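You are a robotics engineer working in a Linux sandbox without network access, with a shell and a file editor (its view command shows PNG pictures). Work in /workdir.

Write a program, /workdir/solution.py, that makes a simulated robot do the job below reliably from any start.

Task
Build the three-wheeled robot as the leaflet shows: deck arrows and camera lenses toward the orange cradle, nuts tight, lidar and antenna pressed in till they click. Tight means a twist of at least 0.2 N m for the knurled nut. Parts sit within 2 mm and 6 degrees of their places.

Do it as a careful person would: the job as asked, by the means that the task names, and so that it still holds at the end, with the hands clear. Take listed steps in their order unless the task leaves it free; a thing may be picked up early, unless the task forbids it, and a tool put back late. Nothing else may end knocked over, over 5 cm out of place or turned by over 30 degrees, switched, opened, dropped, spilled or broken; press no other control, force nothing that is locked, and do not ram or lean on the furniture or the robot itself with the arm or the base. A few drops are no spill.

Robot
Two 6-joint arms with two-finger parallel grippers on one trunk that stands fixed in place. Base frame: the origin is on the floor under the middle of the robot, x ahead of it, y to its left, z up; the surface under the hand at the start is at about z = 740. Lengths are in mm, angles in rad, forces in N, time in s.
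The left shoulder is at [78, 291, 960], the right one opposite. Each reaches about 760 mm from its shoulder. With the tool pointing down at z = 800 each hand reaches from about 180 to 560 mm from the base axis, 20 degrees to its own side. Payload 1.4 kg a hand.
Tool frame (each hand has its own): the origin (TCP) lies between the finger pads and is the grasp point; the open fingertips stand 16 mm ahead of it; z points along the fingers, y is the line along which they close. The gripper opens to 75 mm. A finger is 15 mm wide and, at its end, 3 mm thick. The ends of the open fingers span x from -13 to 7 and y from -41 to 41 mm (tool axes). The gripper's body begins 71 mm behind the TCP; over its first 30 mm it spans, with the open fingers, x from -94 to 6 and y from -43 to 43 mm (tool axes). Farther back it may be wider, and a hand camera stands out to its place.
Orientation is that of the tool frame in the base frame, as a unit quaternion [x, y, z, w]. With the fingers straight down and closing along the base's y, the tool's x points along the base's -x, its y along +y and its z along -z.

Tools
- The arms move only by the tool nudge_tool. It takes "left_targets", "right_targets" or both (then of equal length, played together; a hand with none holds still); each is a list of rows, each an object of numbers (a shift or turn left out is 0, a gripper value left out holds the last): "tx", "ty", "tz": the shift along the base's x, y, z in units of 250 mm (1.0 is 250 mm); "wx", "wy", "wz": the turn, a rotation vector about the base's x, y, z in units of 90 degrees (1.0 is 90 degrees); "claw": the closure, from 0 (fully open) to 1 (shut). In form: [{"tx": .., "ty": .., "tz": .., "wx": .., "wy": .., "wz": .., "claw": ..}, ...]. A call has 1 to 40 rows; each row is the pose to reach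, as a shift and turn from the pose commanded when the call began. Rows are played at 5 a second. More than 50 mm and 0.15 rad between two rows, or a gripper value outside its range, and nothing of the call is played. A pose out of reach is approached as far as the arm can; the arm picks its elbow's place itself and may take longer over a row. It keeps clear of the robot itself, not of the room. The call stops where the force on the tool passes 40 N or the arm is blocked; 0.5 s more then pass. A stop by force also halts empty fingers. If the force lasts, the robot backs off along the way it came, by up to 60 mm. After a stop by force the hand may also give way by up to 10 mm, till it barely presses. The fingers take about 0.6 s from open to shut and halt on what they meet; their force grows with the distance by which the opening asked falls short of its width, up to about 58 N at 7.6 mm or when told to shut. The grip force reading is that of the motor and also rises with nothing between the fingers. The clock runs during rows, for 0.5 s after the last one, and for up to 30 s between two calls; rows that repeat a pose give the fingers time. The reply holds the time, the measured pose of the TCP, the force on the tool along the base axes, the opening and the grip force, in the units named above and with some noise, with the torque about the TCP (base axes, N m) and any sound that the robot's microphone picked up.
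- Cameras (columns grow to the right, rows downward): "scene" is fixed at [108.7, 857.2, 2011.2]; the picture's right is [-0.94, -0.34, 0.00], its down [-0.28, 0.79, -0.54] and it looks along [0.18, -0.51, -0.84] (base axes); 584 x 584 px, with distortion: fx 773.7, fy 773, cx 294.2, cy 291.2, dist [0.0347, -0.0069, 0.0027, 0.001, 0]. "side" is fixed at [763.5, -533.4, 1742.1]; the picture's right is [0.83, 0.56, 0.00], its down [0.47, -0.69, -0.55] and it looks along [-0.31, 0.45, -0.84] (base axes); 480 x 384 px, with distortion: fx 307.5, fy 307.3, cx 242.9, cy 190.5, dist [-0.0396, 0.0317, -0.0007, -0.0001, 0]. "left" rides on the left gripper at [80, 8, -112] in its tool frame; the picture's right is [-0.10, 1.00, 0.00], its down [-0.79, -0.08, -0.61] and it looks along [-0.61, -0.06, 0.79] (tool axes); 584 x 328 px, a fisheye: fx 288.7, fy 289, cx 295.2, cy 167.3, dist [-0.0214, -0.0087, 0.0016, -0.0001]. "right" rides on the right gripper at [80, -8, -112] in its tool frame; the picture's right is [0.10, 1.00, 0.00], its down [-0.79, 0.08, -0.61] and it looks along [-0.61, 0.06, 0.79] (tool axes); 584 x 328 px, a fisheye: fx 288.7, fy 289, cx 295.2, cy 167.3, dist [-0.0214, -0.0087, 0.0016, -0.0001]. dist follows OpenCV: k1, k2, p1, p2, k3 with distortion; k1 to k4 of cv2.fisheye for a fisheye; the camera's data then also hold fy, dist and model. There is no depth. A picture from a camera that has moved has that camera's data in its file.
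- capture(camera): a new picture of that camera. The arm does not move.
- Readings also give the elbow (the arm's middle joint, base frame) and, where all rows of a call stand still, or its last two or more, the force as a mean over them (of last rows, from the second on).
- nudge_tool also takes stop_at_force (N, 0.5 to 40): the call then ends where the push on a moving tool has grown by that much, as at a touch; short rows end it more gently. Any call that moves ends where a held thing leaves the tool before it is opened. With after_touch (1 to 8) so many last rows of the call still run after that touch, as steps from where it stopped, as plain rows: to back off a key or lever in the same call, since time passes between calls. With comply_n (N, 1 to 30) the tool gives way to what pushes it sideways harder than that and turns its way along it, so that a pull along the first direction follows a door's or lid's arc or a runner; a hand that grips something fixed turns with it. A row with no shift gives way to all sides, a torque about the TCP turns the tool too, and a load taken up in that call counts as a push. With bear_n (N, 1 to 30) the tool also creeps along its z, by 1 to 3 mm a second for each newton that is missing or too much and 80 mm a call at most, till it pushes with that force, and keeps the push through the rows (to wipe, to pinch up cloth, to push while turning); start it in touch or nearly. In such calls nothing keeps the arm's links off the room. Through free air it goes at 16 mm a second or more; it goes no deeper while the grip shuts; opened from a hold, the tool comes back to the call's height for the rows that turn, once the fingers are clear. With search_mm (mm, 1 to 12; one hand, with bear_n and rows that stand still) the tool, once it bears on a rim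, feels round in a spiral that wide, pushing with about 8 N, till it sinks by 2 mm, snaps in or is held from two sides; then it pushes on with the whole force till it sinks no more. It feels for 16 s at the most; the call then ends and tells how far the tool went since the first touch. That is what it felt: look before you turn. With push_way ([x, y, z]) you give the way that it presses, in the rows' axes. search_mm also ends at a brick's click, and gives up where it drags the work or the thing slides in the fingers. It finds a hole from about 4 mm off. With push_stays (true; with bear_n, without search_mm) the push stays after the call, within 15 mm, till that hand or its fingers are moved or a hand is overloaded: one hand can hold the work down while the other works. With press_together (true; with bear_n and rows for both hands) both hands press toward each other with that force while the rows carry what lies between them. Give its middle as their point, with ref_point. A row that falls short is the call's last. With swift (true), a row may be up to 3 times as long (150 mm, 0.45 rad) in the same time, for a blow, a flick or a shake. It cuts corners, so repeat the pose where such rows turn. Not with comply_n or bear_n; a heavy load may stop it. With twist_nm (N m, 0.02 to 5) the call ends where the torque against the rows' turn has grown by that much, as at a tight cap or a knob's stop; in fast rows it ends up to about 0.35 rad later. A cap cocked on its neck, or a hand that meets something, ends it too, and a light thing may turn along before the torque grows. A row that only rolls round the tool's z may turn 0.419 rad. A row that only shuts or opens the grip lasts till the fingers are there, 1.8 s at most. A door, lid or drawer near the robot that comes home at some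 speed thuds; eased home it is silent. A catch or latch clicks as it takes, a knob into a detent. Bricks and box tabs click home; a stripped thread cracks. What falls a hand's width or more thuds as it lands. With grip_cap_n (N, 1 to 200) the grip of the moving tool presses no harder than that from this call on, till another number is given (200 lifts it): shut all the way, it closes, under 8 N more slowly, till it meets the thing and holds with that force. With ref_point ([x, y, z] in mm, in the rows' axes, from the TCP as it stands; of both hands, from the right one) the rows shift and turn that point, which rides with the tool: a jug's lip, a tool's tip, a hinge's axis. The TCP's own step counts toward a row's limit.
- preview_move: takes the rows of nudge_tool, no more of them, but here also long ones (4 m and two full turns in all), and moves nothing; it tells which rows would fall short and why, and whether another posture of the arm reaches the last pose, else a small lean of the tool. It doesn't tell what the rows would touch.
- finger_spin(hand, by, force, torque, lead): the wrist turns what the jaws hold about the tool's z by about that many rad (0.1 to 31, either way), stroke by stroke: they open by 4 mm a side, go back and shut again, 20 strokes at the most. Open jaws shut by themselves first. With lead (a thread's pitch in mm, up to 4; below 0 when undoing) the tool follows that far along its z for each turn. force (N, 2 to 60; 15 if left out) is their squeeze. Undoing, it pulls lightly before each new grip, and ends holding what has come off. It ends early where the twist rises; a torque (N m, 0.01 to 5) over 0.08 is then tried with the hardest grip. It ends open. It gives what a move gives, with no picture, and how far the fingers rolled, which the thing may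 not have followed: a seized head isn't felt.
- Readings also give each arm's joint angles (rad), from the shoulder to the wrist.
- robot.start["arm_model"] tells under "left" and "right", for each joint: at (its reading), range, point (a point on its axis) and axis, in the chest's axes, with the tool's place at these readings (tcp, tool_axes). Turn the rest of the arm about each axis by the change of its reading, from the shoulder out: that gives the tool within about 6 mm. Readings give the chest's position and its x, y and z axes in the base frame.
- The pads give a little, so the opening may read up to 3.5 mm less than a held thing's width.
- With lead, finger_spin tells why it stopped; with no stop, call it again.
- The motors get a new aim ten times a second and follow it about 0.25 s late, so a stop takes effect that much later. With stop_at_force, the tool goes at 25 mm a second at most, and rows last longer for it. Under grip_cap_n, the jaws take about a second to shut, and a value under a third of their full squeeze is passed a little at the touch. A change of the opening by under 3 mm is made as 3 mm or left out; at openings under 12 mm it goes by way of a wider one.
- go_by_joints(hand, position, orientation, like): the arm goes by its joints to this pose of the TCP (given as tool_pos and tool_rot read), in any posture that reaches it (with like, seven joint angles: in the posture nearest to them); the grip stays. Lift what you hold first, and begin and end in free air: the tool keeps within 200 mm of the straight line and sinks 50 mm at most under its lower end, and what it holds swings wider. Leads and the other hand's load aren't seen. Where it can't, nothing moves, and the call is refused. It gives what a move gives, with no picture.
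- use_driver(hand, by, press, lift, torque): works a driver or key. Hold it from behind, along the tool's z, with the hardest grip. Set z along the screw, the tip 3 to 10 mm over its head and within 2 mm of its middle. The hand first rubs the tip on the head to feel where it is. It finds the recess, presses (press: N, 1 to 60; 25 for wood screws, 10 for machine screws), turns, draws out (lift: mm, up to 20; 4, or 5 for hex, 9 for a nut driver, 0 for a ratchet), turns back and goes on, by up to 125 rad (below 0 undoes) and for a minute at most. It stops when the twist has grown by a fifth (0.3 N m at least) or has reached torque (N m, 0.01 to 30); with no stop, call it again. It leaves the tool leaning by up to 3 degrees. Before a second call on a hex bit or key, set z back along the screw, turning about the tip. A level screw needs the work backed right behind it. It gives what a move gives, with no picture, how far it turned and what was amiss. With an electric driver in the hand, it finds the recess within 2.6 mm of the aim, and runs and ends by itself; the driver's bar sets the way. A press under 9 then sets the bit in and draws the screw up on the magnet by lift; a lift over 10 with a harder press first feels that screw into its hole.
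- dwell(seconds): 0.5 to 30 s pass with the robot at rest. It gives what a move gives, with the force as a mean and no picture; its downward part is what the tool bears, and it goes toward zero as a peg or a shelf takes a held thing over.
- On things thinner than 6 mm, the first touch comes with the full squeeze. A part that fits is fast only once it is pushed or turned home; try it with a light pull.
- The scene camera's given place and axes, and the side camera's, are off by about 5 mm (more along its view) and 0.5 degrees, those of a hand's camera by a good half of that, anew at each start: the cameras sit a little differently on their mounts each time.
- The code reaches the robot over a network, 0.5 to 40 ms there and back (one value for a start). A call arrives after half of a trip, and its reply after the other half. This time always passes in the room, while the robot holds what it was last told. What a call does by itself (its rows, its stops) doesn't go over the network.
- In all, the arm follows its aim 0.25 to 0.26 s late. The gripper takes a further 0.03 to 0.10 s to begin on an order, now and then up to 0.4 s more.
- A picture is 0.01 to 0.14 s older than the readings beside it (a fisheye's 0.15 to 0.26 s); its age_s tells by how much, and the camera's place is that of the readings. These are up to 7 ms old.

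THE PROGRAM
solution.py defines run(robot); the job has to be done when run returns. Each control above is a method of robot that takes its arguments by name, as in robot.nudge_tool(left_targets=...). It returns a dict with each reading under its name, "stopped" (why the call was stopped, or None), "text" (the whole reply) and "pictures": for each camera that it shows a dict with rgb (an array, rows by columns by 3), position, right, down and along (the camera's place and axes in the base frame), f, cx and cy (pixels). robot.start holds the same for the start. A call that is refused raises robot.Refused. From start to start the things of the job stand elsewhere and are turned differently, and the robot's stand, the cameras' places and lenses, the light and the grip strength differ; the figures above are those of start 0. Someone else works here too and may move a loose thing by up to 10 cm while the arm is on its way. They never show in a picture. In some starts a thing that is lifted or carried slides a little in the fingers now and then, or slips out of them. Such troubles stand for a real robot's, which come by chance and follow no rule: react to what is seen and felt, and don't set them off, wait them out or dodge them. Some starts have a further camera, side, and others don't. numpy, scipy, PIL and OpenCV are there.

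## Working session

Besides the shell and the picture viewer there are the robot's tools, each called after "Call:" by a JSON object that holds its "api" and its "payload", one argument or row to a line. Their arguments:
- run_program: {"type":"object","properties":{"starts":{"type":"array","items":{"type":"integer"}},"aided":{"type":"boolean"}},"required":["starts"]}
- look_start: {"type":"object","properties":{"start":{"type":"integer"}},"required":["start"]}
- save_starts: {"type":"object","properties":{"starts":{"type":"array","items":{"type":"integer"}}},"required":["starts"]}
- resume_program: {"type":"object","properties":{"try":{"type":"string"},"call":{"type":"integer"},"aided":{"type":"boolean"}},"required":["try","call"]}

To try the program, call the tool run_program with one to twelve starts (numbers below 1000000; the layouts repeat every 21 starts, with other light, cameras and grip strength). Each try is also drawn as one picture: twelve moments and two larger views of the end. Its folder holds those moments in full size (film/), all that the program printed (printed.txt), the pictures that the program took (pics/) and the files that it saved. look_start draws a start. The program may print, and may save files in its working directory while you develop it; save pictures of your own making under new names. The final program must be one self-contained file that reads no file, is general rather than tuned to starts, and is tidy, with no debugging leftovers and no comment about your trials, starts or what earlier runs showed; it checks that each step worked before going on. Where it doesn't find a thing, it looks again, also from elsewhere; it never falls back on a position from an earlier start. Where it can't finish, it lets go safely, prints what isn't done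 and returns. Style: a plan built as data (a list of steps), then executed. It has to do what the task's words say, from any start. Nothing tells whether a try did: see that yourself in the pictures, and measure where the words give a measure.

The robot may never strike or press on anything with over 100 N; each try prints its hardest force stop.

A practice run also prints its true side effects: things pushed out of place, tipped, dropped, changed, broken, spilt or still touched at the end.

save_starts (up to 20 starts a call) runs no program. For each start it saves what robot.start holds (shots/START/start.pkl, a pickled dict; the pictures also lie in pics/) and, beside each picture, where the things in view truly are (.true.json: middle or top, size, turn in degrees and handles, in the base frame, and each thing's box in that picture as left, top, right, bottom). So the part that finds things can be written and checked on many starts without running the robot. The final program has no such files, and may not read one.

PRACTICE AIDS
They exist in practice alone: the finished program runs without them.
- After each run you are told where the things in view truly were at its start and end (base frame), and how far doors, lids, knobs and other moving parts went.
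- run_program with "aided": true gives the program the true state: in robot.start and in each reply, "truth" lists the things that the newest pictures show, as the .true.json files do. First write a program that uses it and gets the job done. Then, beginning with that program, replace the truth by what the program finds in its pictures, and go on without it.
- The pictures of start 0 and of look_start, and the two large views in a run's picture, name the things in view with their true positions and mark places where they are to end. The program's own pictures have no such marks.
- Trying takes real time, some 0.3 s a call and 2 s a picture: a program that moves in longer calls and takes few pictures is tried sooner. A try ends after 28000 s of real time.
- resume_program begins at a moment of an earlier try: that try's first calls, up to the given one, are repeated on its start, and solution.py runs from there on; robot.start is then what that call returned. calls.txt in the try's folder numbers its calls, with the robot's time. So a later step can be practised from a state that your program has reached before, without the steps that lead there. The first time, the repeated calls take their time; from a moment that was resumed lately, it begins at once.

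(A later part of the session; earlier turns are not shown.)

```bash
cd /workdir; wc -l src/*.py; cat src/f_arm.py
```

```text
   153 src/a_math.py
   135 src/b_shapes.py
   176 src/c_parts.py
   500 src/d_vision.py
   223 src/e_search.py
   252 src/f_arm.py
   149 src/g_space.py
   168 src/h_eyes.py
   209 src/i_grasps.py
   522 src/j_hands.py
    36 src/k_plan.py
  2523 total
# ---------------------------------------------------------------- moving the arms

OPEN, SHUT = 75.0, 1.0
STIFFNESS = np.array([80.0, 80, 80, 10, 10, 10])
# How far the joints trail their aims: against their motion, then for each N m of load against their motion and at rest.
DRAG, LOADED_DRAG, DROOP = radians([(0.36, 0.29, 0.2, 0.78, 0.78, 0.78), (0, 0.14, 0.18, 0.55, 1.1, 0), (0, -0.03, -0.05, -0.27, -0.86, 0)])
SCATTER = radians([0.06, 0.15, 0.12, 0.15, 0.12, 0.12])


class Trouble(Exception):
    """Something did not go as meant; the step may be tried again."""


def backed(tools, distance):
    """The tool poses drawn back as nearly straight up as the open fingers can without sweeping sideways."""
    closing = tools[..., :3, 1]
    return pose(at=distance * unit(UP - closing * closing[..., 2:])) @ tools


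class Friction:
    """Learns how far an arm's joints trail their aims: a factor on each one's drag and droop, and the weight in the hand."""

    def __init__(self, hand):
        self.hand, self.factors, self.cov = hand, np.r_[np.ones(12), 0], np.diag(np.repeat([0.15, 0.5, 0], [6, 6, 1]) ** 2)

    def terms(self, joints, ways):
        load, lift = gravity_load(self.hand, joints), jacobian(self.hand, joints, tool_at(self.hand, joints)[:3, 3])[2]
        return np.c_[np.diag(ways * (DRAG + LOADED_DRAG * abs(load))), np.diag(DROOP * load), lift / 1000 / STIFFNESS]

    def lag(self, joints, ways=0):
        return self.terms(joints, ways) @ self.factors

    def weigh(self, weight):
        self.factors[-1], self.cov[-1], self.cov[:, -1] = weight, 0, 0
        self.cov[-1, -1] = (0.5 * weight) ** 2

    def learn(self, joints, ways, lag):
        """Takes in the lags after a slow move. Folding or stretching the arm hardly moves the tool, and is followed loosely."""
        moved, folding = ways != 0, radians([0, 0.35, -0.8, 0.65, 0, 0])
        terms, noise = self.terms(joints, ways)[moved], (np.diag(1.7 * SCATTER) ** 2 + np.outer(folding, folding))[moved][:, moved]
        surprise = np.clip(lag[moved] - terms @ self.factors, -0.025, 0.025)
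        gain = self.cov @ terms.T @ np.linalg.inv(terms @ self.cov @ terms.T + noise)
        self.factors += gain @ surprise
        self.cov += np.diag(np.repeat([0.015, 0.05, 0], [6, 6, 1]) ** 2) - gain @ terms @ self.cov


class Arm:
    """Drives one arm by its joints. Friction makes each joint trail its aim, so the aim leads by what was learnt of that."""

    def __init__(self, rig, hand):
        self.rig, self.sight, self.hand = rig, rig.sight, hand
        self.aim, self.friction, self.stopped = self.reading, Friction(hand), False

    @property
    def reading(self):
        return self.sight.postures[self.hand].joints

    @property
    def joints(self):
        return self.sight.joints(self.hand)

    @property
    def tool(self):
        return self.sight.tool(self.hand)

    @property
    def opening(self):
        return self.sight.openings[self.hand]

    @property
    def load(self):
        return next((body for body in self.sight.bodies if body.hand == self.hand), None)

    def joints_for(self, tools):
        return joints_for(self.hand, inverse(self.sight.stand(self.hand)) @ tools)

    def tool_at(self, joints):
        return self.sight.stand(self.hand) @ tool_at(self.hand, joints)

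    def jacobian(self, point):
        stand = self.sight.stand(self.hand)
        return twist_axes(stand) @ jacobian(self.hand, self.joints, carry(inverse(stand), point))

    def give(self, point):
        """How far the aims have to lead for each newton with which this point is to push down."""
        return -self.jacobian(point)[2] / 1000 / STIFFNESS

    def outward(self, point):
        return unit((point - arm_base(self.hand)) * (1, 1, 0))

    def strain(self, joints):
        """A cost for postures near the joints' limits or at full stretch; infinite beyond."""
        read = joints - self.sight.belief.values[self.hand, "zero"]
        room = np.minimum(np.minimum(read, joints) - JOINT_LOW, JOINT_HIGH - np.maximum(read, joints))
        room[..., 2] = np.minimum(room[..., 2], read[..., 2] - 0.42)
        cost = (np.maximum(0.3 - room, 0) ** 2).sum(-1) * 15
        return np.where((room > 0.07).all(-1), cost, np.inf)

    def balls(self, joints, opening=None, loaded=True):
        """The balls of hand, load and arm at these postures."""
        local = hand_balls(self.hand, self.opening if opening is None else opening)
        if loaded and self.load:
            skin = carry(self.sight.belief.values[self.load], self.load.shape.skin[:int(20 + 2 * self.load.shape.radius)])
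            local = np.vstack([local, np.c_[skin, np.full(len(skin), 3)]])
        links = link_balls(self.hand, joints)
        links[..., :3] = carry(self.sight.stand(self.hand), links[..., :3])
        return np.concatenate([placed(self.tool_at(joints), local), links], -2)

    def play(self, rows, openings, **options):
        """Plays rows of aims, and the openings that are given by row."""
        for first in range(0, len(rows), 40):
            start, targets = tool_at(self.hand, self.aim), []
            for row, self.aim in enumerate(rows[first:first + 40], first):
                twist = twist_between(start, tool_at(self.hand, self.aim)) / np.repeat([250, np.pi / 2], 3)
                targets.append(dict(zip(("tx", "ty", "tz", "wx", "wy", "wz"), twist.tolist())))
                if openings.get(row) is not None:
                    targets[-1]["claw"] = float(np.clip(1 - openings[row] / OPEN, 0, 1))
            reply = self.rig.take_in(self.rig.robot.nudge_tool(**{self.hand + "_targets": targets}, **options))
            short = [key for key in reply if "out of reach" in key]
            if reply["stopped"] or short:
                trailing = 0 if reply["stopped"] else self.sight.postures[self.hand].factors[self.hand, "play"]
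                self.aim, self.stopped = self.reading + self.friction.lag(self.joints, trailing), True
                raise Trouble(f"the {self.hand} arm was stopped: {reply['stopped'] or short[0]}")

    def send(self, aims, pace=47, opening=None):
        """Plays these aims, with as many rows between them as the pace (mm a row) asks for. The fingers move from half way on."""
        rows, last = [], self.aim
        for aim in aims:
            tools = tool_at(self.hand, np.linspace(last, aim, 9))
            speed = 8 * norm([twist_between(a, b).reshape(2, 3) for a, b in zip(tools, tools[1:])], axis=2).max(0)
            count = int(max(speed[0] / pace, speed[1] / min(0.14, pace / 150))) + 1
            rows += list(np.linspace(last, aim, count + 1)[1:])
            last = aim
        rows += [last] * (pace > 20)
        self.play(rows, {max(len(rows) - 2, 0) // 2: opening})

    def lead(self, path):
        """Aims that take the true joints along the path, and the way that each joint goes last."""
        play = self.sight.postures[self.hand].factors[self.hand, "play"]
        last, lag, ways, aims = self.joints, self.aim - self.reading, np.zeros(6), []
        for goal in path:
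            moving = abs(goal - last) > 2e-4
            ways, play = (np.where(moving, np.sign(goal - last), old) for old in (ways, play))
            wanted = np.where(moving, self.friction.lag(goal, ways), lag)
            if not aims:
                turning = np.where(moving, self.friction.lag(last, ways), lag) - lag
                aims += [self.aim + 0.85 * turning] * bool((abs(turning) > 0.007).any())
            aims.append(goal - self.sight.joint_error(self.sight.factors(self.hand, goal, play)) + wanted)
            last, lag = goal, wanted
        return aims, ways

    def follow(self, path, pace=47, touching=False, opening=None):
        """Moves the true joints along the path; slowly in free air, this also teaches how much they trail."""
        before, (aims, ways) = self.reading, self.lead(path)
        self.send(aims + aims[-1:], pace, opening)
        if pace <= 20 and not touching:
            self.friction.learn(self.joints, ways * ((self.reading - before) * ways > 0.002), self.aim - self.reading)

    def swing(self, path, openings):
        """Goes along the path at one posture a row, and sets the openings that are given by posture."""
        aims = self.lead(path)[0]
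        self.play([*aims, aims[-1]], {row + len(aims) - len(path): opening for row, opening in openings.items()}, swift=True)

    def line(self, goal, step=12):
        """Joint angles along the straight way to this pose of the tool."""
        start = self.tool
        twist = twist_between(start, goal)
        count = int(max(norm(twist[:3]) / step, norm(twist[3:]) / 0.1)) + 1
        path = self.joints_for(np.array([twisted(start, twist * (k + 1) / count) for k in range(count)]))
        if not np.isfinite(path).all():
            raise Trouble(f"the {self.hand} arm does not reach that far")
        return path

    def rise(self, height, pace=20):
        """Draws the hand back by this much, or as far as it reaches."""
        path = self.joints_for((shift(z=np.linspace(0, height, 8)[1:]) @ self.tool) if self.load
                               else np.array([backed(self.tool, part * height / 7) for part in range(1, 8)]))
        reached = np.isfinite(path).all(1) & (path[:, 2] > 0.45)
        self.follow(path[reached] if reached.all() else [*path[reached], self.joints - (0, height / 500, 0, 0, 0, 0)], pace)

    def settle(self, goal, weights, tries, touching=False, usable=range(6)):
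        """Brings the tool so near the goal that the weighted twist is under 1, moving as few joints as will do."""
        for _ in range(tries):
            miss = weights @ twist_between(self.tool, goal)
            if norm(miss) < 1:
                return True
            slopes = weights @ self.jacobian(self.tool[:3, 3])
            choices = []
            for chosen in (list(chosen) for count in range(len(usable)) for chosen in itertools.combinations(usable, count + 1)):
                step, part = np.zeros(6), slopes[:, chosen]
                step[chosen] = np.linalg.solve(part.T @ part + 30 * np.eye(len(chosen)), part.T @ miss)
                choices.append((norm(miss - slopes @ step) ** 2 + norm(part * SCATTER[chosen]) ** 2, step))
            self.follow([self.joints + min(choices, key=lambda choice: choice[0])[1]], 10, touching)
        return norm(weights @ twist_between(self.tool, goal)) < 1

    def relax(self):
        """Puts each aim in the middle of its joint's dead band, so that the hand stays put when it lets go."""
        self.send([self.reading + self.friction.lag(self.joints)], pace=15)

    def reset(self):
        """Makes the aim known again after a stop, by sending the arm to where it is."""
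        if self.stopped:
            reply, aim = self.rig.reply, self.reading
            with suppress(self.rig.robot.Refused):
                self.rig.take_in(self.rig.robot.go_by_joints(hand=self.hand, position=list(reply[self.hand + "_tool_pos"]),
                                                             orientation=list(reply[self.hand + "_tool_rot"]),
                                                             like=list(reply[self.hand + "_joint angles"])))
                self.aim, self.stopped = aim, False

    def grip(self, opening):
        self.play([self.aim] * 2, {0: opening})


class Rig:
    """The robot: its readings, its cameras and its two arms."""

    def __init__(self, robot):
        self.robot, self.sight, self.clicks, self.floor = robot, Sight(), 0, BENCH + 140
        self.take_in(robot.start)
        self.arms = {hand: Arm(self, hand) for hand in HANDS}
        self.fixed_cameras = [camera for camera in ("scene", "side") if camera in robot.start["pictures"]]

    def take_in(self, reply):
        """Reads the joints, made finer by the tool's pose, which is rounded less."""
        for hand in HANDS:
            read, side = reply[hand + "_joint angles"], SIDE[hand]
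            joints = np.array([side * read[0], read[1], read[3], read[4], side * (read[5] - np.pi / 2), side * read[6]])
            tool = pose(Rotation.from_quat(reply[hand + "_tool_rot"]).as_matrix(), reply[hand + "_tool_pos"])
            weights = 1 / np.repeat([0.14, 0.001], 3)
            slopes = jacobian(hand, joints, tool[:3, 3]) * weights[:, None]
            miss = twist_between(tool_at(hand, joints), tool) * weights
            joints += np.linalg.solve(slopes.T @ slopes + np.eye(6) / 0.0004 ** 2, slopes.T @ miss)
            self.sight.read(hand, joints, reply[hand + "_gripper_width"])
        self.reply, self.still = reply, False
        self.clicks += "snap" in reply["text"] or "click" in reply["text"]
        if (extra := [line for line in reply["text"].split("\n") if not line.startswith(("left_", "right_", "chest", "t:", "stops so far", "left joints", "right joints"))]): note("TEXT", extra)  #dbg
        return reply

    def rest(self):
        """Lets the joints come to rest."""
        if not self.still:
            self.take_in(self.robot.dwell(seconds=0.5))
            self.still = True

    def capture(self, camera):
        self.rest()
        return self.sight.take(camera, self.robot.capture(camera=camera)["pictures"][camera])

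    def other(self, arm):
        return next(other for other in self.arms.values() if other is not arm)
```

```bash
cd /workdir; cat src/j_hands.py
```

```text
# ---------------------------------------------------------------- handling

DECKS = ("lower", "upper")
WEIGHTS = {"drive": 1.4, "battery": 1.2, "lower": 0.9, "upper": 0.8, "lidar": 0.8, "computer": 0.5, "stereo": 0.5, "nut": 0.4}
NUT_WIDTH, PITCH, TIGHT, FEEL = 26.2, 1.0, 0.25, radians(15)
FORCES = (5, 11, 17, 23, 28, 32, 35)
SNUG, LOOSE = spread(0.8, 0.8, 0.6, 1.2, 1.2, 1.5), spread(1.5, 1.5, 4, 3, 3, 3)
SLIDES = spread(0.5, 0.1, 0.5, 0.3, 1.2, 0.3), spread(2.5, 0.3, 2.5, 1.5, 5, 1.5), spread(7, 1, 7, 3, 18, 3)


def outline(half_x, half_y, z=0):
    return np.array([(x, y, z) for x in (-half_x, half_x) for y in (-half_y, half_y)])


def circle(radius, z=0, turns=ROUND):
    return carry(turns, [(-radius, 0, z)])[:, 0]


# The points with which a part meets its seat, and how much lower than the last the first of them is held on the way in.
# A part that goes over a stud leans the other way.
FEET = {"drive": (outline(13.5, 17.5, -14.5), 3.6), "battery": (outline(17.6, 35.5), 3.6), "computer": (outline(16.5, 27.6), 3.2),
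        "stereo": (outline(11.3, 32.3), 3.2), "lidar": (circle(9), 1.2), "antenna": (circle(3.2, -8), 0.5),
        "short": (circle(3, -15), -0.5), "long": (circle(3, -25), -0.5), "nut": (circle(3), -0.4),
        **{kind: (circle(STUD_OUT, 0, THIRDS), 2.0) for kind in DECKS}}


@dataclass
class Step:
    """One part and its seat: a frame on the base part, and how far above it the part begins to engage."""
    kind: str
    base: str
    frame: np.ndarray
    entry: float
    drops: tuple = (0,)
    finish: str = "rest"
    catch: float = 3.8


def right(miss):
    """Whether a part that is this far from its seat counts as sitting in it."""
    return norm(miss[:2]) < 1.7 and miss[2] > -1.7 and norm(miss[3:]) < radians(4.5)


class Hands:
    """Picks parts up, sets them down and seats them."""

    def __init__(self, eyes):
        self.eyes, self.rig, self.sight, self.planner = eyes, eyes.rig, eyes.sight, Planner(eyes.rig)

    def tool_for(self, body, frame):
        """The pose of the tool that puts the part that it holds at this frame."""
        return frame @ inverse(self.sight.belief.values[body])

    def spare(self, arm, body, tool, width, most):
        """The opening that leaves the fingers as much room beside the part as beside all else."""
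        openings = np.minimum(width + 2 * np.arange(3.5, most + 0.1, 0.5), OPEN)
        postures, space = arm.joints_for(np.array([backed(tool, height) for height in (0, 12, 25)])), Space(arm, skip=[body])
        room = [min(space.gaps(arm.balls(postures, opening, loaded=False), floor=1).min() + 1.5, (opening - width) / 2)
                for opening in openings]
        return openings[np.argmax(room)]

    def overlap(self, body, tool):
        """How far the fingertips reach down beside the part."""
        skin = carry(self.sight.where(body), body.shape.skin)
        tips = carry(tool, [(-5, 0, 15), (7, 0, 15)])
        return skin[norm((skin - tips[0])[:, :2], axis=1) < 30, 2].max(initial=0) - tips[:, 2].min()

    def reach(self, arm, body, grasp, width):
        """Brings the open fingers down beside the part; tells whether it stayed where it was meanwhile."""
        def goal():
            return self.sight.where(body) @ grasp

        opening = self.spare(arm, body, goal(), width, 8)
        travel(arm, arm.joints_for(backed(goal(), HOVER)), opening)
        if not self.eyes.check(self.eyes.shoot(arm.hand), body):
            return False
        spare = (opening - width) / 2
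        weights = np.diag(1 / np.array([2, min(2, spare / 3), 3, 0.04, 0.06, 0.04])) @ twist_axes(goal()).T
        above = np.clip(self.overlap(body, goal()) + 6, 10, HOVER - 8)
        arm.follow(arm.line(backed(goal(), above)), pace=20)
        if not self.eyes.check(self.eyes.shoot(arm.hand), body):
            return False
        arm.settle(backed(goal(), above), weights, 4)
        arm.follow(arm.line(goal(), 5), pace=10, touching=True)
        note("pick miss", twist_between(arm.tool, goal()) @ twist_axes(goal()) * np.repeat([1, 57.3], 3), "above", above, "opening", opening)  #dbg
        arm.settle(goal(), np.diag(1 / np.array([2.5, 2.5, 2.2, 0.05, 0.07, 0.05])) @ twist_axes(goal()).T, 3, touching=True)
        if norm(twist_between(arm.tool, goal())[:3]) > 5.5:
            raise Trouble(f"the fingers do not get down beside the {body.name}")
        return True

    def pick(self, body, move):
        """Grips the part; tells whether it stayed where it was till then."""
        arm = move.arm
        if not self.reach(arm, body, move.grasp, move.width):
            return False
        arm.relax()
        arm.grip(0)
        note("gripped", arm.opening, move.width, self.rig.reply[arm.hand + "_gripper_force"])  #dbg
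        if not max(SHUT, move.width - 4.5) < arm.opening < move.width + 2.5:
            raise Trouble(f"the fingers do not hold the {body.name} as meant")
        self.sight.attach(body, arm.hand, move.grasp)
        arm.friction.weigh(WEIGHTS.get(body.kind, 0.2))
        return True

    def let_go(self, arm, rise, cov):
        body = arm.load
        opening = self.spare(arm, body, arm.tool, arm.opening, 5)
        arm.relax()
        self.sight.release(body, cov)
        arm.friction.weigh(0)
        arm.grip(opening)
        arm.rise(max(rise, self.overlap(body, arm.tool) + 8))

    def set_down(self, arm, frame):
        body = arm.load
        travel(arm, arm.joints_for(shift(z=HOVER) @ self.tool_for(body, frame)))
        self.see(arm, [arm.hand])
        arm.follow(arm.line(shift(z=6) @ self.tool_for(body, frame)), pace=20)
        arm.follow(arm.line(shift(z=-4) @ self.tool_for(body, frame), 4), pace=5, touching=True)
        note("set down", twist_between(self.sight.where(body), frame) * np.repeat([1, 57.3], 3))  #dbg
        self.let_go(arm, HOVER, spread(2, 2, 2, 3, 3, 3))
        self.eyes.check(self.eyes.shoot(arm.hand), body)

    def drag(self, body):
        """Draws a part that no grasp reaches over the bench, with the shut fingertips on its top."""
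        if not (haul := self.planner.haul(body)):
            self.eyes.relocate([body])
            raise Trouble(f"no hand gets hold of the {body.name}")
        arm, tool, way = haul
        touch = inverse(self.sight.where(body)) @ tool
        note("drag", arm.hand, way, np.degrees(arm.joints_for(tool)), np.degrees(arm.joints_for(pose(at=way) @ tool)))  #dbg
        travel(arm, arm.joints_for(shift(z=HOVER) @ tool), 0)
        if self.eyes.check(self.eyes.shoot(arm.hand), body):
            tool = self.sight.where(body) @ touch
            arm.follow(arm.line(shift(z=10) @ tool), pace=20)
            arm.follow(arm.line(shift(z=-3) @ tool, 5), pace=8, touching=True)
            note("touch", twist_between(arm.tool, tool) * np.repeat([1, 57.3], 3))  #dbg
            push = arm.give(arm.tool[:3, 3]) * 4
            arm.send([arm.aim + push], pace=15)
            arm.send([aim + push for aim in arm.lead(arm.line(pose(at=way) @ tool))[0]], pace=15)
            note("dragged", twist_between(arm.tool, pose(at=way) @ tool) * np.repeat([1, 57.3], 3), "F", self.rig.reply[arm.hand + "_force"])  #dbg
            arm.rise(HOVER)
            self.sight.nudge([body], way, np.zeros((6, 6)))
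            self.eyes.relocate([body])

    # ---- seating

    def seat_frame(self, step):
        return self.sight.where(self.eyes.parts(step.base)[0]) @ step.frame

    def seat_frames(self, step):
        """All frames at which the part may be let go, and what each costs."""
        turns, drops = KINDS[step.kind].turns, np.array(step.drops)
        return (shift(z=drops)[:, None] @ self.seat_frame(step) @ turns).reshape(-1, 4, 4), np.repeat(drops / 24, len(turns))

    def miss(self, body, step):
        """The twist from the part to its seat, turns that don't matter aside."""
        frame, seat, turns = self.sight.where(body), self.seat_frame(step), KINDS[step.kind].turns
        if len(turns) < len(ROUND):
            return min((twist_between(frame, goal) for goal in seat @ turns), key=lambda twist: norm(twist[3:]))
        axis = frame[:3, 2] * (np.sign(frame[2, 2]) if len(turns) > len(ROUND) else 1)
        lean = np.cross(axis, seat[:3, 2])
        return np.r_[seat[:3, 3] - frame[:3, 3], unit(lean) * np.arctan2(norm(lean), axis @ seat[:3, 2])]

    def aligned(self, body, step, height, twist=np.zeros(6)):
        """The pose of the tool that holds the part square over its seat, this far up, but for a twist about its foot."""
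        seat, foot = twisted(self.sight.where(body), self.miss(body, step)), self.foot(body, step)
        return self.tool_for(body, twisted(shift(z=height) @ seat, twist_at(self.sight.where(body)[:3, 3] - foot) @ twist))

    def foot(self, body, step):
        return self.sight.where(body)[:3, 3] + UP * FEET[step.kind][0][0, 2]

    def height(self, body, step):
        return -self.miss(body, step)[2]

    def engaged(self, body, step):
        """Whether the part is in its seat or on its stud, if not all the way down."""
        miss = self.miss(body, step)
        return norm(miss[:2]) < 4 and -4 < -miss[2] < step.entry - 2 and norm(miss[3:]) < radians(10)

    def lean(self, step, way):
        """The turn that dips the part's leading corner, so that it finds the seat first and stops at its far wall."""
        feet, dip = FEET[step.kind]
        feet = (feet * (1, 1, 0)) @ self.seat_frame(step)[:3, :3].T
        slope = np.linalg.pinv(feet)[:, (feet @ way).argmax()]
        return np.cross(UP, slope) * dip / np.ptp(feet @ slope)

    def watch(self, arm, step, way):
        """Brings the other hand's camera to where it sees the seat from another side; gives the cameras to look with."""
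        other, target = self.rig.other(arm), carry(self.seat_frame(step), (0, 0, step.entry + SHAPES[step.kind].corners[:, 2].min()))
        view = self.sight.where(self.eyes.album[-1])[:3, 2] * (1, 1, 0)
        try:
            space = Space.beside(other, way)
            other.follow(Space.beside(other).route(space.viewpoint(target, 190, 330, 32, unlike=[unit(view)])))
            return arm.hand, other.hand
        except Trouble:
            return arm.hand,

    def see(self, arm, cameras):
        """Measures the part that the hand holds with these cameras; it has slid only if that fits clearly better."""
        if arm.opening < SHUT:
            raise Trouble(f"the {arm.load.name} has slipped out of the fingers")
        sight, body, pictures, trials = self.sight, arm.load, [self.eyes.shoot(camera) for camera in cameras], []
        prior = sight.belief
        for doubt, order in itertools.product(SLIDES, itertools.permutations(pictures)):
            sight.belief = prior.copy()
            sight.loosen_grip(body, doubt)
            shares = [sight.fit(picture, body, 0.42) for picture in order]
            slid = norm(carry(sight.belief.values[body] - prior.values[body], body.shape.corners), axis=1).mean()
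            trials.append((np.mean([max(share, 0.3) for share in shares if share is not None] or [1]) - min(slid / 35, 0.25), sight.belief))
            note("  see", shares, slid, trials[-1][0])  #dbg
            if trials[-1][0] > 0.75 + 0.1 * (len(cameras) == 1):
                break
        sight.belief = max(trials, key=lambda trial: trial[0])[1]

    def approach(self, arm, step, cameras):
        """Brings the part just over its seat and a little short of it, moving outward last."""
        body, out = arm.load, arm.outward(self.seat_frame(step)[:3, 3])
        lean, level = self.lean(step, out), step.entry + abs(FEET[step.kind][1]) / 2 + 3
        for _ in range(3):
            if not np.isfinite(arm.strain(arm.joints_for(self.aligned(body, step, level, np.r_[3 * out, lean])))):
                lean = 0.6 * lean
        arm.follow(arm.line(self.aligned(body, step, level + 1, np.r_[-6 * out, lean])), pace=10)
        self.see(arm, cameras)
        goal = self.aligned(body, step, level, np.r_[-1.5 * out, lean])
        arm.follow(arm.line(goal), pace=6)
        span = norm(FEET[step.kind][0][0, :2]) * (len(KINDS[step.kind].turns) < len(ROUND))
        weights = np.vstack([np.r_[np.cross(UP, out), 0, 0, 0] / 2, np.r_[0, 0, 0, out] / 0.025, np.r_[0, 0, 0, UP] * span / 0.45])
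        arm.settle(goal, weights @ twist_at(self.foot(body, step) - arm.tool[:3, 3]), 3, usable=(0, 4, 5))
        note("approach", self.state(arm, step), "lean", np.degrees(lean))  #dbg

    def state(self, arm, step):  #dbg
        m, out = self.miss(arm.load, step), arm.outward(self.seat_frame(step)[:3, 3])  #dbg
        m = -twist_at(self.foot(arm.load, step) - self.sight.where(arm.load)[:3, 3]) @ m  #dbg
        return np.r_[m[:3] @ out, m[:3] @ np.cross(UP, out), m[2] - step.entry, np.degrees(m[3:])]  #dbg

    def rub(self, arm, step, level, depth, advance):
        """Rubs the part from side to side under a light push, and outward, till it sinks this deep under the level it rides on."""
        body, foot = arm.load, self.foot(arm.load, step)
        out, slopes = arm.outward(foot), arm.jacobian(foot)
        side = np.cross(UP, out)
        ways = np.array([np.r_[out, 0, 0, 0], np.r_[side, 0, 0, 0], np.r_[UP, 0, 0, 0], np.r_[0, 0, 0, UP]]) @ slopes
        outward, across, about = np.zeros((3, 6))
        outward[1:3], across[0] = np.linalg.solve(ways[[0, 2], 1:3], (1, 0)), 1 / ways[1, 0]
        about[[0, 5]] = np.linalg.solve(ways[[1, 3]][:, [0, 5]], (0, 1)) * (step.kind in DECKS)

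        def off():
            miss = twist_at(self.foot(body, step) - self.sight.where(body)[:3, 3]) @ self.miss(body, step)
            return -miss[:3] @ out, -miss[:3] @ side

        press, clicks = arm.friction.lag(arm.joints, 1)[1] + radians(0.45), self.rig.clicks
        aim = arm.reading + arm.friction.lag(arm.joints, np.array([0, 0, -0.8 * bool(advance), 0, 0, 0]))
        aim += slopes[2] * -2 / 1000 / STIFFNESS - off()[1] * across
        swing, last, heights = 7, off(), [self.height(body, step)]
        for count in range(24):
            aloft = bool(advance) and heights[-1] > level + 0.5
            if aloft and count > 3 and heights[-3] - heights[-1] < 0.5:
                level, aloft, press = heights[-1], False, press - radians(0.24)
            press += radians(0.12) * (aloft and count > 0)
            fall = np.clip(heights[-1] - level - 0.5, 0, 6) if aloft else 1.5 * (heights[-1] < step.entry - 1.8)
            aim[1] = arm.reading[1] + press + fall / -ways[2, 1]
            aim += outward * advance * (np.clip(-2.5 - last[0], 0, 2) + (not aloft))
            arm.send([aim + (-1) ** count * swing * across + (-1) ** (count // 2) * radians(2) * about * (not aloft)], pace=4)
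            now = off()
            heights.append(self.height(body, step))
            note("  rub", count, self.state(arm, step), "swing", swing, "lag", np.degrees(arm.aim - arm.reading))  #dbg
            if heights[-1] < level - depth or self.rig.clicks > clicks:
                return True
            if now[0] > 3 or not advance and count > 4:
                break
            swing, last = np.clip(swing + 0.4 * (5.5 - abs(now[1] - last[1])) * (count > 0), 4, 15), now
        return False

    def insert(self, arm, step, move):
        """Carries the part over its seat and gets it started there; gives the cameras that see this."""
        body, drop = arm.load, (move.target - self.seat_frame(step))[2, 3]
        way = arm.joints_for(shift(z=np.linspace(step.entry + 14 - drop, 0, 4)) @ self.tool_for(body, move.target))
        if not np.isfinite(way).all():
            raise Trouble(f"the {body.name} is not held so that it reaches its seat")
        travel(arm, way[0])
        self.see(arm, [arm.hand])
        cameras = self.watch(arm, step, way[1:])
        for attempt in range(4):
            self.approach(arm, step, cameras)
            caught = self.rub(arm, step, step.entry, step.catch, 0.6)
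            self.eyes.jostle(0.3, 0.5)
            if caught:
                return cameras
            self.see(arm, cameras); note("missed", self.state(arm, step))  #dbg
            arm.follow(arm.line(shift(z=step.entry + 8 - self.height(body, step)) @ arm.tool), pace=8, touching=True)
            self.see(arm, cameras)
        raise Trouble(f"the {body.name} does not go into its seat")

    def lower(self, arm, step, height):
        """Straightens the part and slides it down its seat to this height."""
        body = arm.load
        for attempt in range(3):
            arm.follow(arm.line(self.aligned(body, step, height - 4), 6), pace=8, touching=True)
            note("down", self.state(arm, step), self.height(body, step), "to", height)  #dbg
            if self.height(body, step) < height + 2.5 or self.rub(arm, step, height + 2.5, 0, 0):
                return

    def centre(self, arm, step, cameras, clicks):
        """Takes the part off the walls of its pocket, in which it has some play, and presses it home if it sits tight."""
        body = arm.load
        self.see(arm, cameras)
        note("centre", self.miss(body, step) * np.repeat([1, 57.3], 3))  #dbg
        high = self.height(body, step) > 1.2
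        if norm(self.miss(body, step)[:2]) > 1.1:
            weights = np.diag(1 / np.array([1.2, 1.2, 2.5, 0.04, 0.04, 0.04])) @ twist_at(self.foot(body, step) - arm.tool[:3, 3])
            arm.settle(self.aligned(body, step, 1.8), weights, 6, touching=True)
            note("centred", self.miss(body, step) * np.repeat([1, 57.3], 3))  #dbg
        for forces in (FORCES[:2], FORCES[1:4], FORCES[2:6]):
            if high:
                self.press(arm, self.foot(body, step), clicks, forces)
                cameras = [arm.hand]
                self.see(arm, cameras)
                high = self.height(body, step) > 1.5
                note("pressed", self.miss(body, step) * np.repeat([1, 57.3], 3))  #dbg
        return cameras

    def press(self, arm, point, clicks, forces=FORCES):
        """Pushes straight down at this point, harder and harder, till there have been more than so many clicks."""
        park(self.rig.other(arm))
        push = arm.give(point)
        start = arm.reading + arm.friction.lag(arm.joints, np.sign(push) * (abs(push) > 2e-4))
        for force in forces:
            if self.rig.clicks == clicks:
                arm.send([start + push * force] * 2, pace=20)
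                note("press", force, arm.tool[:3, 3], "F", self.rig.reply[arm.hand + "_force"], self.rig.reply[arm.hand + "_ft_torque"], "lag", np.degrees(arm.aim - arm.reading), self.rig.clicks - clicks)  #dbg
        arm.send([start], pace=35)

    def push(self, arm, body, clicks):
        """Presses on the part's top with the tips of the shut fingers."""
        arm.grip(0)
        top = carry(self.sight.where(body), (0, 0, body.shape.corners[:, 2].max()))
        tool = pose(arm.tool[:3, :3], top) @ shift(-1, 0, -15)
        arm.follow(arm.line(shift(z=8) @ tool), pace=15)
        arm.follow(arm.line(shift(z=-4) @ tool, 4), pace=6, touching=True)
        self.press(arm, top, clicks)
        arm.rise(HOVER)

    def screw(self, body, step):
        """Turns the nut down stroke by stroke, and feels with a short stroke now and then whether it has got tight.

        The pads slip on the nut at a twist that grows with their squeeze, so they cannot strip its thread.
        """
        arm, first, span = self.planner.stroke(body, self.seat_frame(step))
        park(self.rig.other(arm))

        def tools(angles):
            return pose(at=self.sight.where(body)[:3, 3]) @ turn("z", -angles) @ first

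        def sweep(legs):
            """Turns the hand from angle to angle, each leg with its opening; gives the twist at the end."""
            angles, openings = [], {}
            for start, end, width in legs:
                openings[len(angles) + 1] = width
                shares = np.linspace(0, 1, int(abs(end - start) / 0.4) + 2)
                angles += list(start + (end - start) * np.maximum(shares, 0.01))
            arm.swing(arm.joints_for(tools(np.array(angles))), openings)
            return self.rig.reply[arm.hand + "_ft_torque"][2]

        if not self.reach(arm, body, inverse(self.sight.where(body)) @ tools(np.array(span / 2)), NUT_WIDTH):
            raise Trouble(f"the {body.name} is not on its stud")
        wide, narrow, advance = arm.opening, NUT_WIDTH - 2, PITCH * span / (2 * np.pi)
        idle, twists, legs = [sweep([(span / 2, 0, wide), (0, FEEL, wide)])], [0], [(FEEL, 0, wide)]
        for _ in range(int(4 / advance) + 12):
            felt = sweep([*legs, (0, 0, narrow), (0, FEEL, narrow)])
            twists.append(felt - np.median(idle))
            note("turned", len(legs), twists[-1], "h", self.height(body, step), "M", self.rig.reply[arm.hand + "_ft_torque"], "F", self.rig.reply[arm.hand + "_force"], arm.opening, self.rig.reply[arm.hand + "_gripper_force"], "lag", np.degrees(arm.aim - arm.reading), "off", twist_between(tools(np.array(FEEL)), arm.tool)[:3] @ arm.tool[:3, :3])  #dbg
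            if min(twists[-2:]) > TIGHT or narrow < NUT_WIDTH - 11:
                break
            if max(twists[-2:]) > 0.11:
                arm.grip(wide)
                legs, narrow = [(FEEL, 0, wide)], narrow - 1.5 * (twists[-1] > 0.11)
            else:
                idle.append(felt)
                height, narrow = self.height(body, step), NUT_WIDTH - 2
                count = int(np.clip((height - 0.2) / advance, 1, 2 / advance))
                self.sight.nudge([body], -min(0.9 * count * advance, height) * UP, spread(0.01, 0.01, 0.2, 0.01, 0.01, 0.01))
                legs = [(FEEL, span, narrow), (span, 0, wide), *[(0, span, narrow), (span, 0, wide)] * (count - 1)]
        arm.grip(wide)
        arm.rise(HOVER)
        self.eyes.jostle(0.7, 1.5)
        if min(twists[-2:]) < TIGHT and np.mean(sorted(twists)[-3:]) < TIGHT - 0.04:
            raise Trouble(f"the {body.name} does not get tight")
        self.verify(body, step, [arm.hand])

    def verify(self, body, step, cameras, height=0):
        """Checks by eye, if need be from more sides, that the part sits in its seat or this far up on it."""
        sight, eyes = self.sight, self.eyes
        seat = inverse(self.seat_frame(step)) @ shift(z=height) @ twisted(sight.where(body), self.miss(body, step))
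        pictures, body.seated = [eyes.shoot(camera) for camera in cameras], False

        def trial(prior, doubt):
            """The belief, the share of edges found and the miss, when the part may be this far from its place."""
            sight.belief = prior.copy()
            sight.tie(body, eyes.parts(step.base)[0], self.seat_frame(step) @ seat, doubt)
            areas = np.array([sight.presence(picture, body)[1] for picture in pictures])
            shares = [(sight.fit(pictures[k], body, 0.3), areas[k] ** 0.5) for k in np.argsort(-areas) if areas[k] > 170]
            shares, weights = np.array([found for found in shares if found[0] is not None] or [(0, 1)]).T
            return sight.belief, np.average(shares, weights=weights), self.miss(body, step) + np.r_[height * UP, 0, 0, 0]

        for looks in range(3):
            if looks:
                target, views = carry(self.seat_frame(step), body.shape.middle), [sight.where(old)[:3, 2] for old in pictures]
                pictures.append(eyes.look(eyes.nearest_arm(target), target, 170, 300, 40, unlike=unit(np.array(views) * (1, 1, 0))))
            prior = sight.belief
            (snug, share, miss), (loose, best, far) = (trial(prior, doubt) for doubt in (SNUG, (1 + looks) ** 2 * LOOSE))
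            note("verify", share, miss * np.repeat([1, 57.3], 3), best, far * np.repeat([1, 57.3], 3))  #dbg
            if share > 0.42 and right(miss) and (share > best - 0.08 or right(far)):
                sight.belief, body.seated = snug, not height
                return
            sight.belief = prior
        sight.belief = loose
        if best < 0.4:
            eyes.relocate([body])
        raise Trouble(f"the {body.name} does not sit right")

    # ---- whole steps

    def candidates(self, step):
        """The loose parts of the step's kind, the nearest to the seat first."""
        bodies = [body for body in self.eyes.parts(step.kind) if not body.seated]
        if not bodies:
            self.eyes.survey()
            raise Trouble(f"the {KINDS[step.kind].name} was not to be seen")
        return sorted(bodies, key=lambda body: norm((self.sight.where(body) - self.seat_frame(step))[:3, 3]))

    def advance(self, step, clicks, whim):
        """Makes the next move toward the step's end; tells whether that is reached."""
        self.eyes.keep(0)
        self.eyes.hints = {step.kind: shift(z=np.arange(0, step.entry + 3, 3)) @ self.seat_frame(step)}
        bodies = self.candidates(step)
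        body, engaged = bodies[0], self.engaged(bodies[0], step)
        if step.kind == "stereo" and body not in self.eyes.faced:
            self.eyes.face(body)
            return False
        if engaged and step.finish == "screw":
            self.screw(body, step)
            return True
        if engaged and right(self.miss(body, step)) and (step.finish in ("rest", "centre") or self.rig.clicks > clicks):
            self.verify(body, step, [])
            return True
        for body in bodies[:1] if engaged else bodies:
            if move := self.planner.plan(body, *self.seat_frames(step), step.entry + 14, whim):
                break
        else:
            self.drag(body)
            return False
        note("move", move.arm.hand, move.width, move.final, move.target[:3, 3], np.degrees(move.arm.joints_for(self.sight.where(body) @ move.grasp)), np.degrees(move.arm.joints_for(move.target @ move.grasp)))  #dbg
        arm, cameras, drop = move.arm, [move.arm.hand], (move.target - self.seat_frame(step))[2, 3]
        if not self.pick(body, move):
            return False
        if not engaged:
            arm.rise(HOVER, pace=15)
            self.see(arm, [arm.hand])
            if not move.final:
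                self.set_down(arm, move.target)
                return False
            cameras = self.insert(arm, step, move)
        if step.finish != "screw":
            self.lower(arm, step, drop)
        if step.finish == "centre":
            cameras = self.centre(arm, step, cameras, clicks)
        if step.finish == "press":
            self.press(arm, self.foot(body, step), clicks)
        self.let_go(arm, max(step.entry + 12 - drop, 30), np.zeros((6, 6)))
        if step.finish == "push" and self.rig.clicks == clicks:
            self.push(arm, body, clicks)
        if step.finish in ("press", "push"):
            if self.rig.clicks == clicks:
                raise Trouble(f"the {body.name} does not click")
            cameras = [arm.hand]
        self.verify(body, step, cameras, drop * (step.finish == "screw"))
        if step.finish == "screw":
            self.screw(body, step)
        return True

    def recover(self, step):
        """Leaves both hands empty and in free air, and every part's place known."""
        for arm in sorted(self.rig.arms.values(), key=lambda arm: bool(arm.load)):
            body = arm.load
            arm.reset()
            if body:
                arm.grip(0)
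            if body and arm.opening > SHUT and self.engaged(body, step):
                self.let_go(arm, step.entry + 12, spread(1, 1, 3, 2, 2, 2))
            elif body and arm.opening > SHUT:
                if Space(arm).clearance(arm.joints[None])[0] < 20:
                    arm.rise(HOVER, pace=15)
                self.see(arm, [arm.hand])
                self.set_down(arm, self.planner.spot_for(arm))
            elif body:
                self.sight.release(body, spread(3, 3, 3, 5, 5, 5))
                arm.friction.weigh(0)
                arm.rise(HOVER)
                self.eyes.relocate([body])
            else:
                if Space(arm).clearance(arm.joints[None])[0] < 12:
                    arm.grip(min(arm.opening + 8, OPEN))
                    arm.rise(HOVER)
                with suppress(Trouble):
                    park(arm)

    def place(self, step):
        """Takes a part of the step's kind to its seat, if need be in several moves and after mishaps."""
        clicks, mishaps, sound = self.rig.clicks, 0, True
        for _ in range(16):
            try:
                if not sound:
                    self.recover(step)
                sound = True
                if self.advance(step, clicks, min(mishaps, 3)):
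                    return
            except (Trouble, self.rig.robot.Refused) as trouble:
                print(f"Trying again: {trouble}.")
                note("TROUBLE", trouble)  #dbg
                mishaps, sound = mishaps + 1, False
                if mishaps > globals().get("MAX_MISHAPS", 99): break  #dbg
        raise Trouble(f"the {KINDS[step.kind].name} could not be fitted")
```

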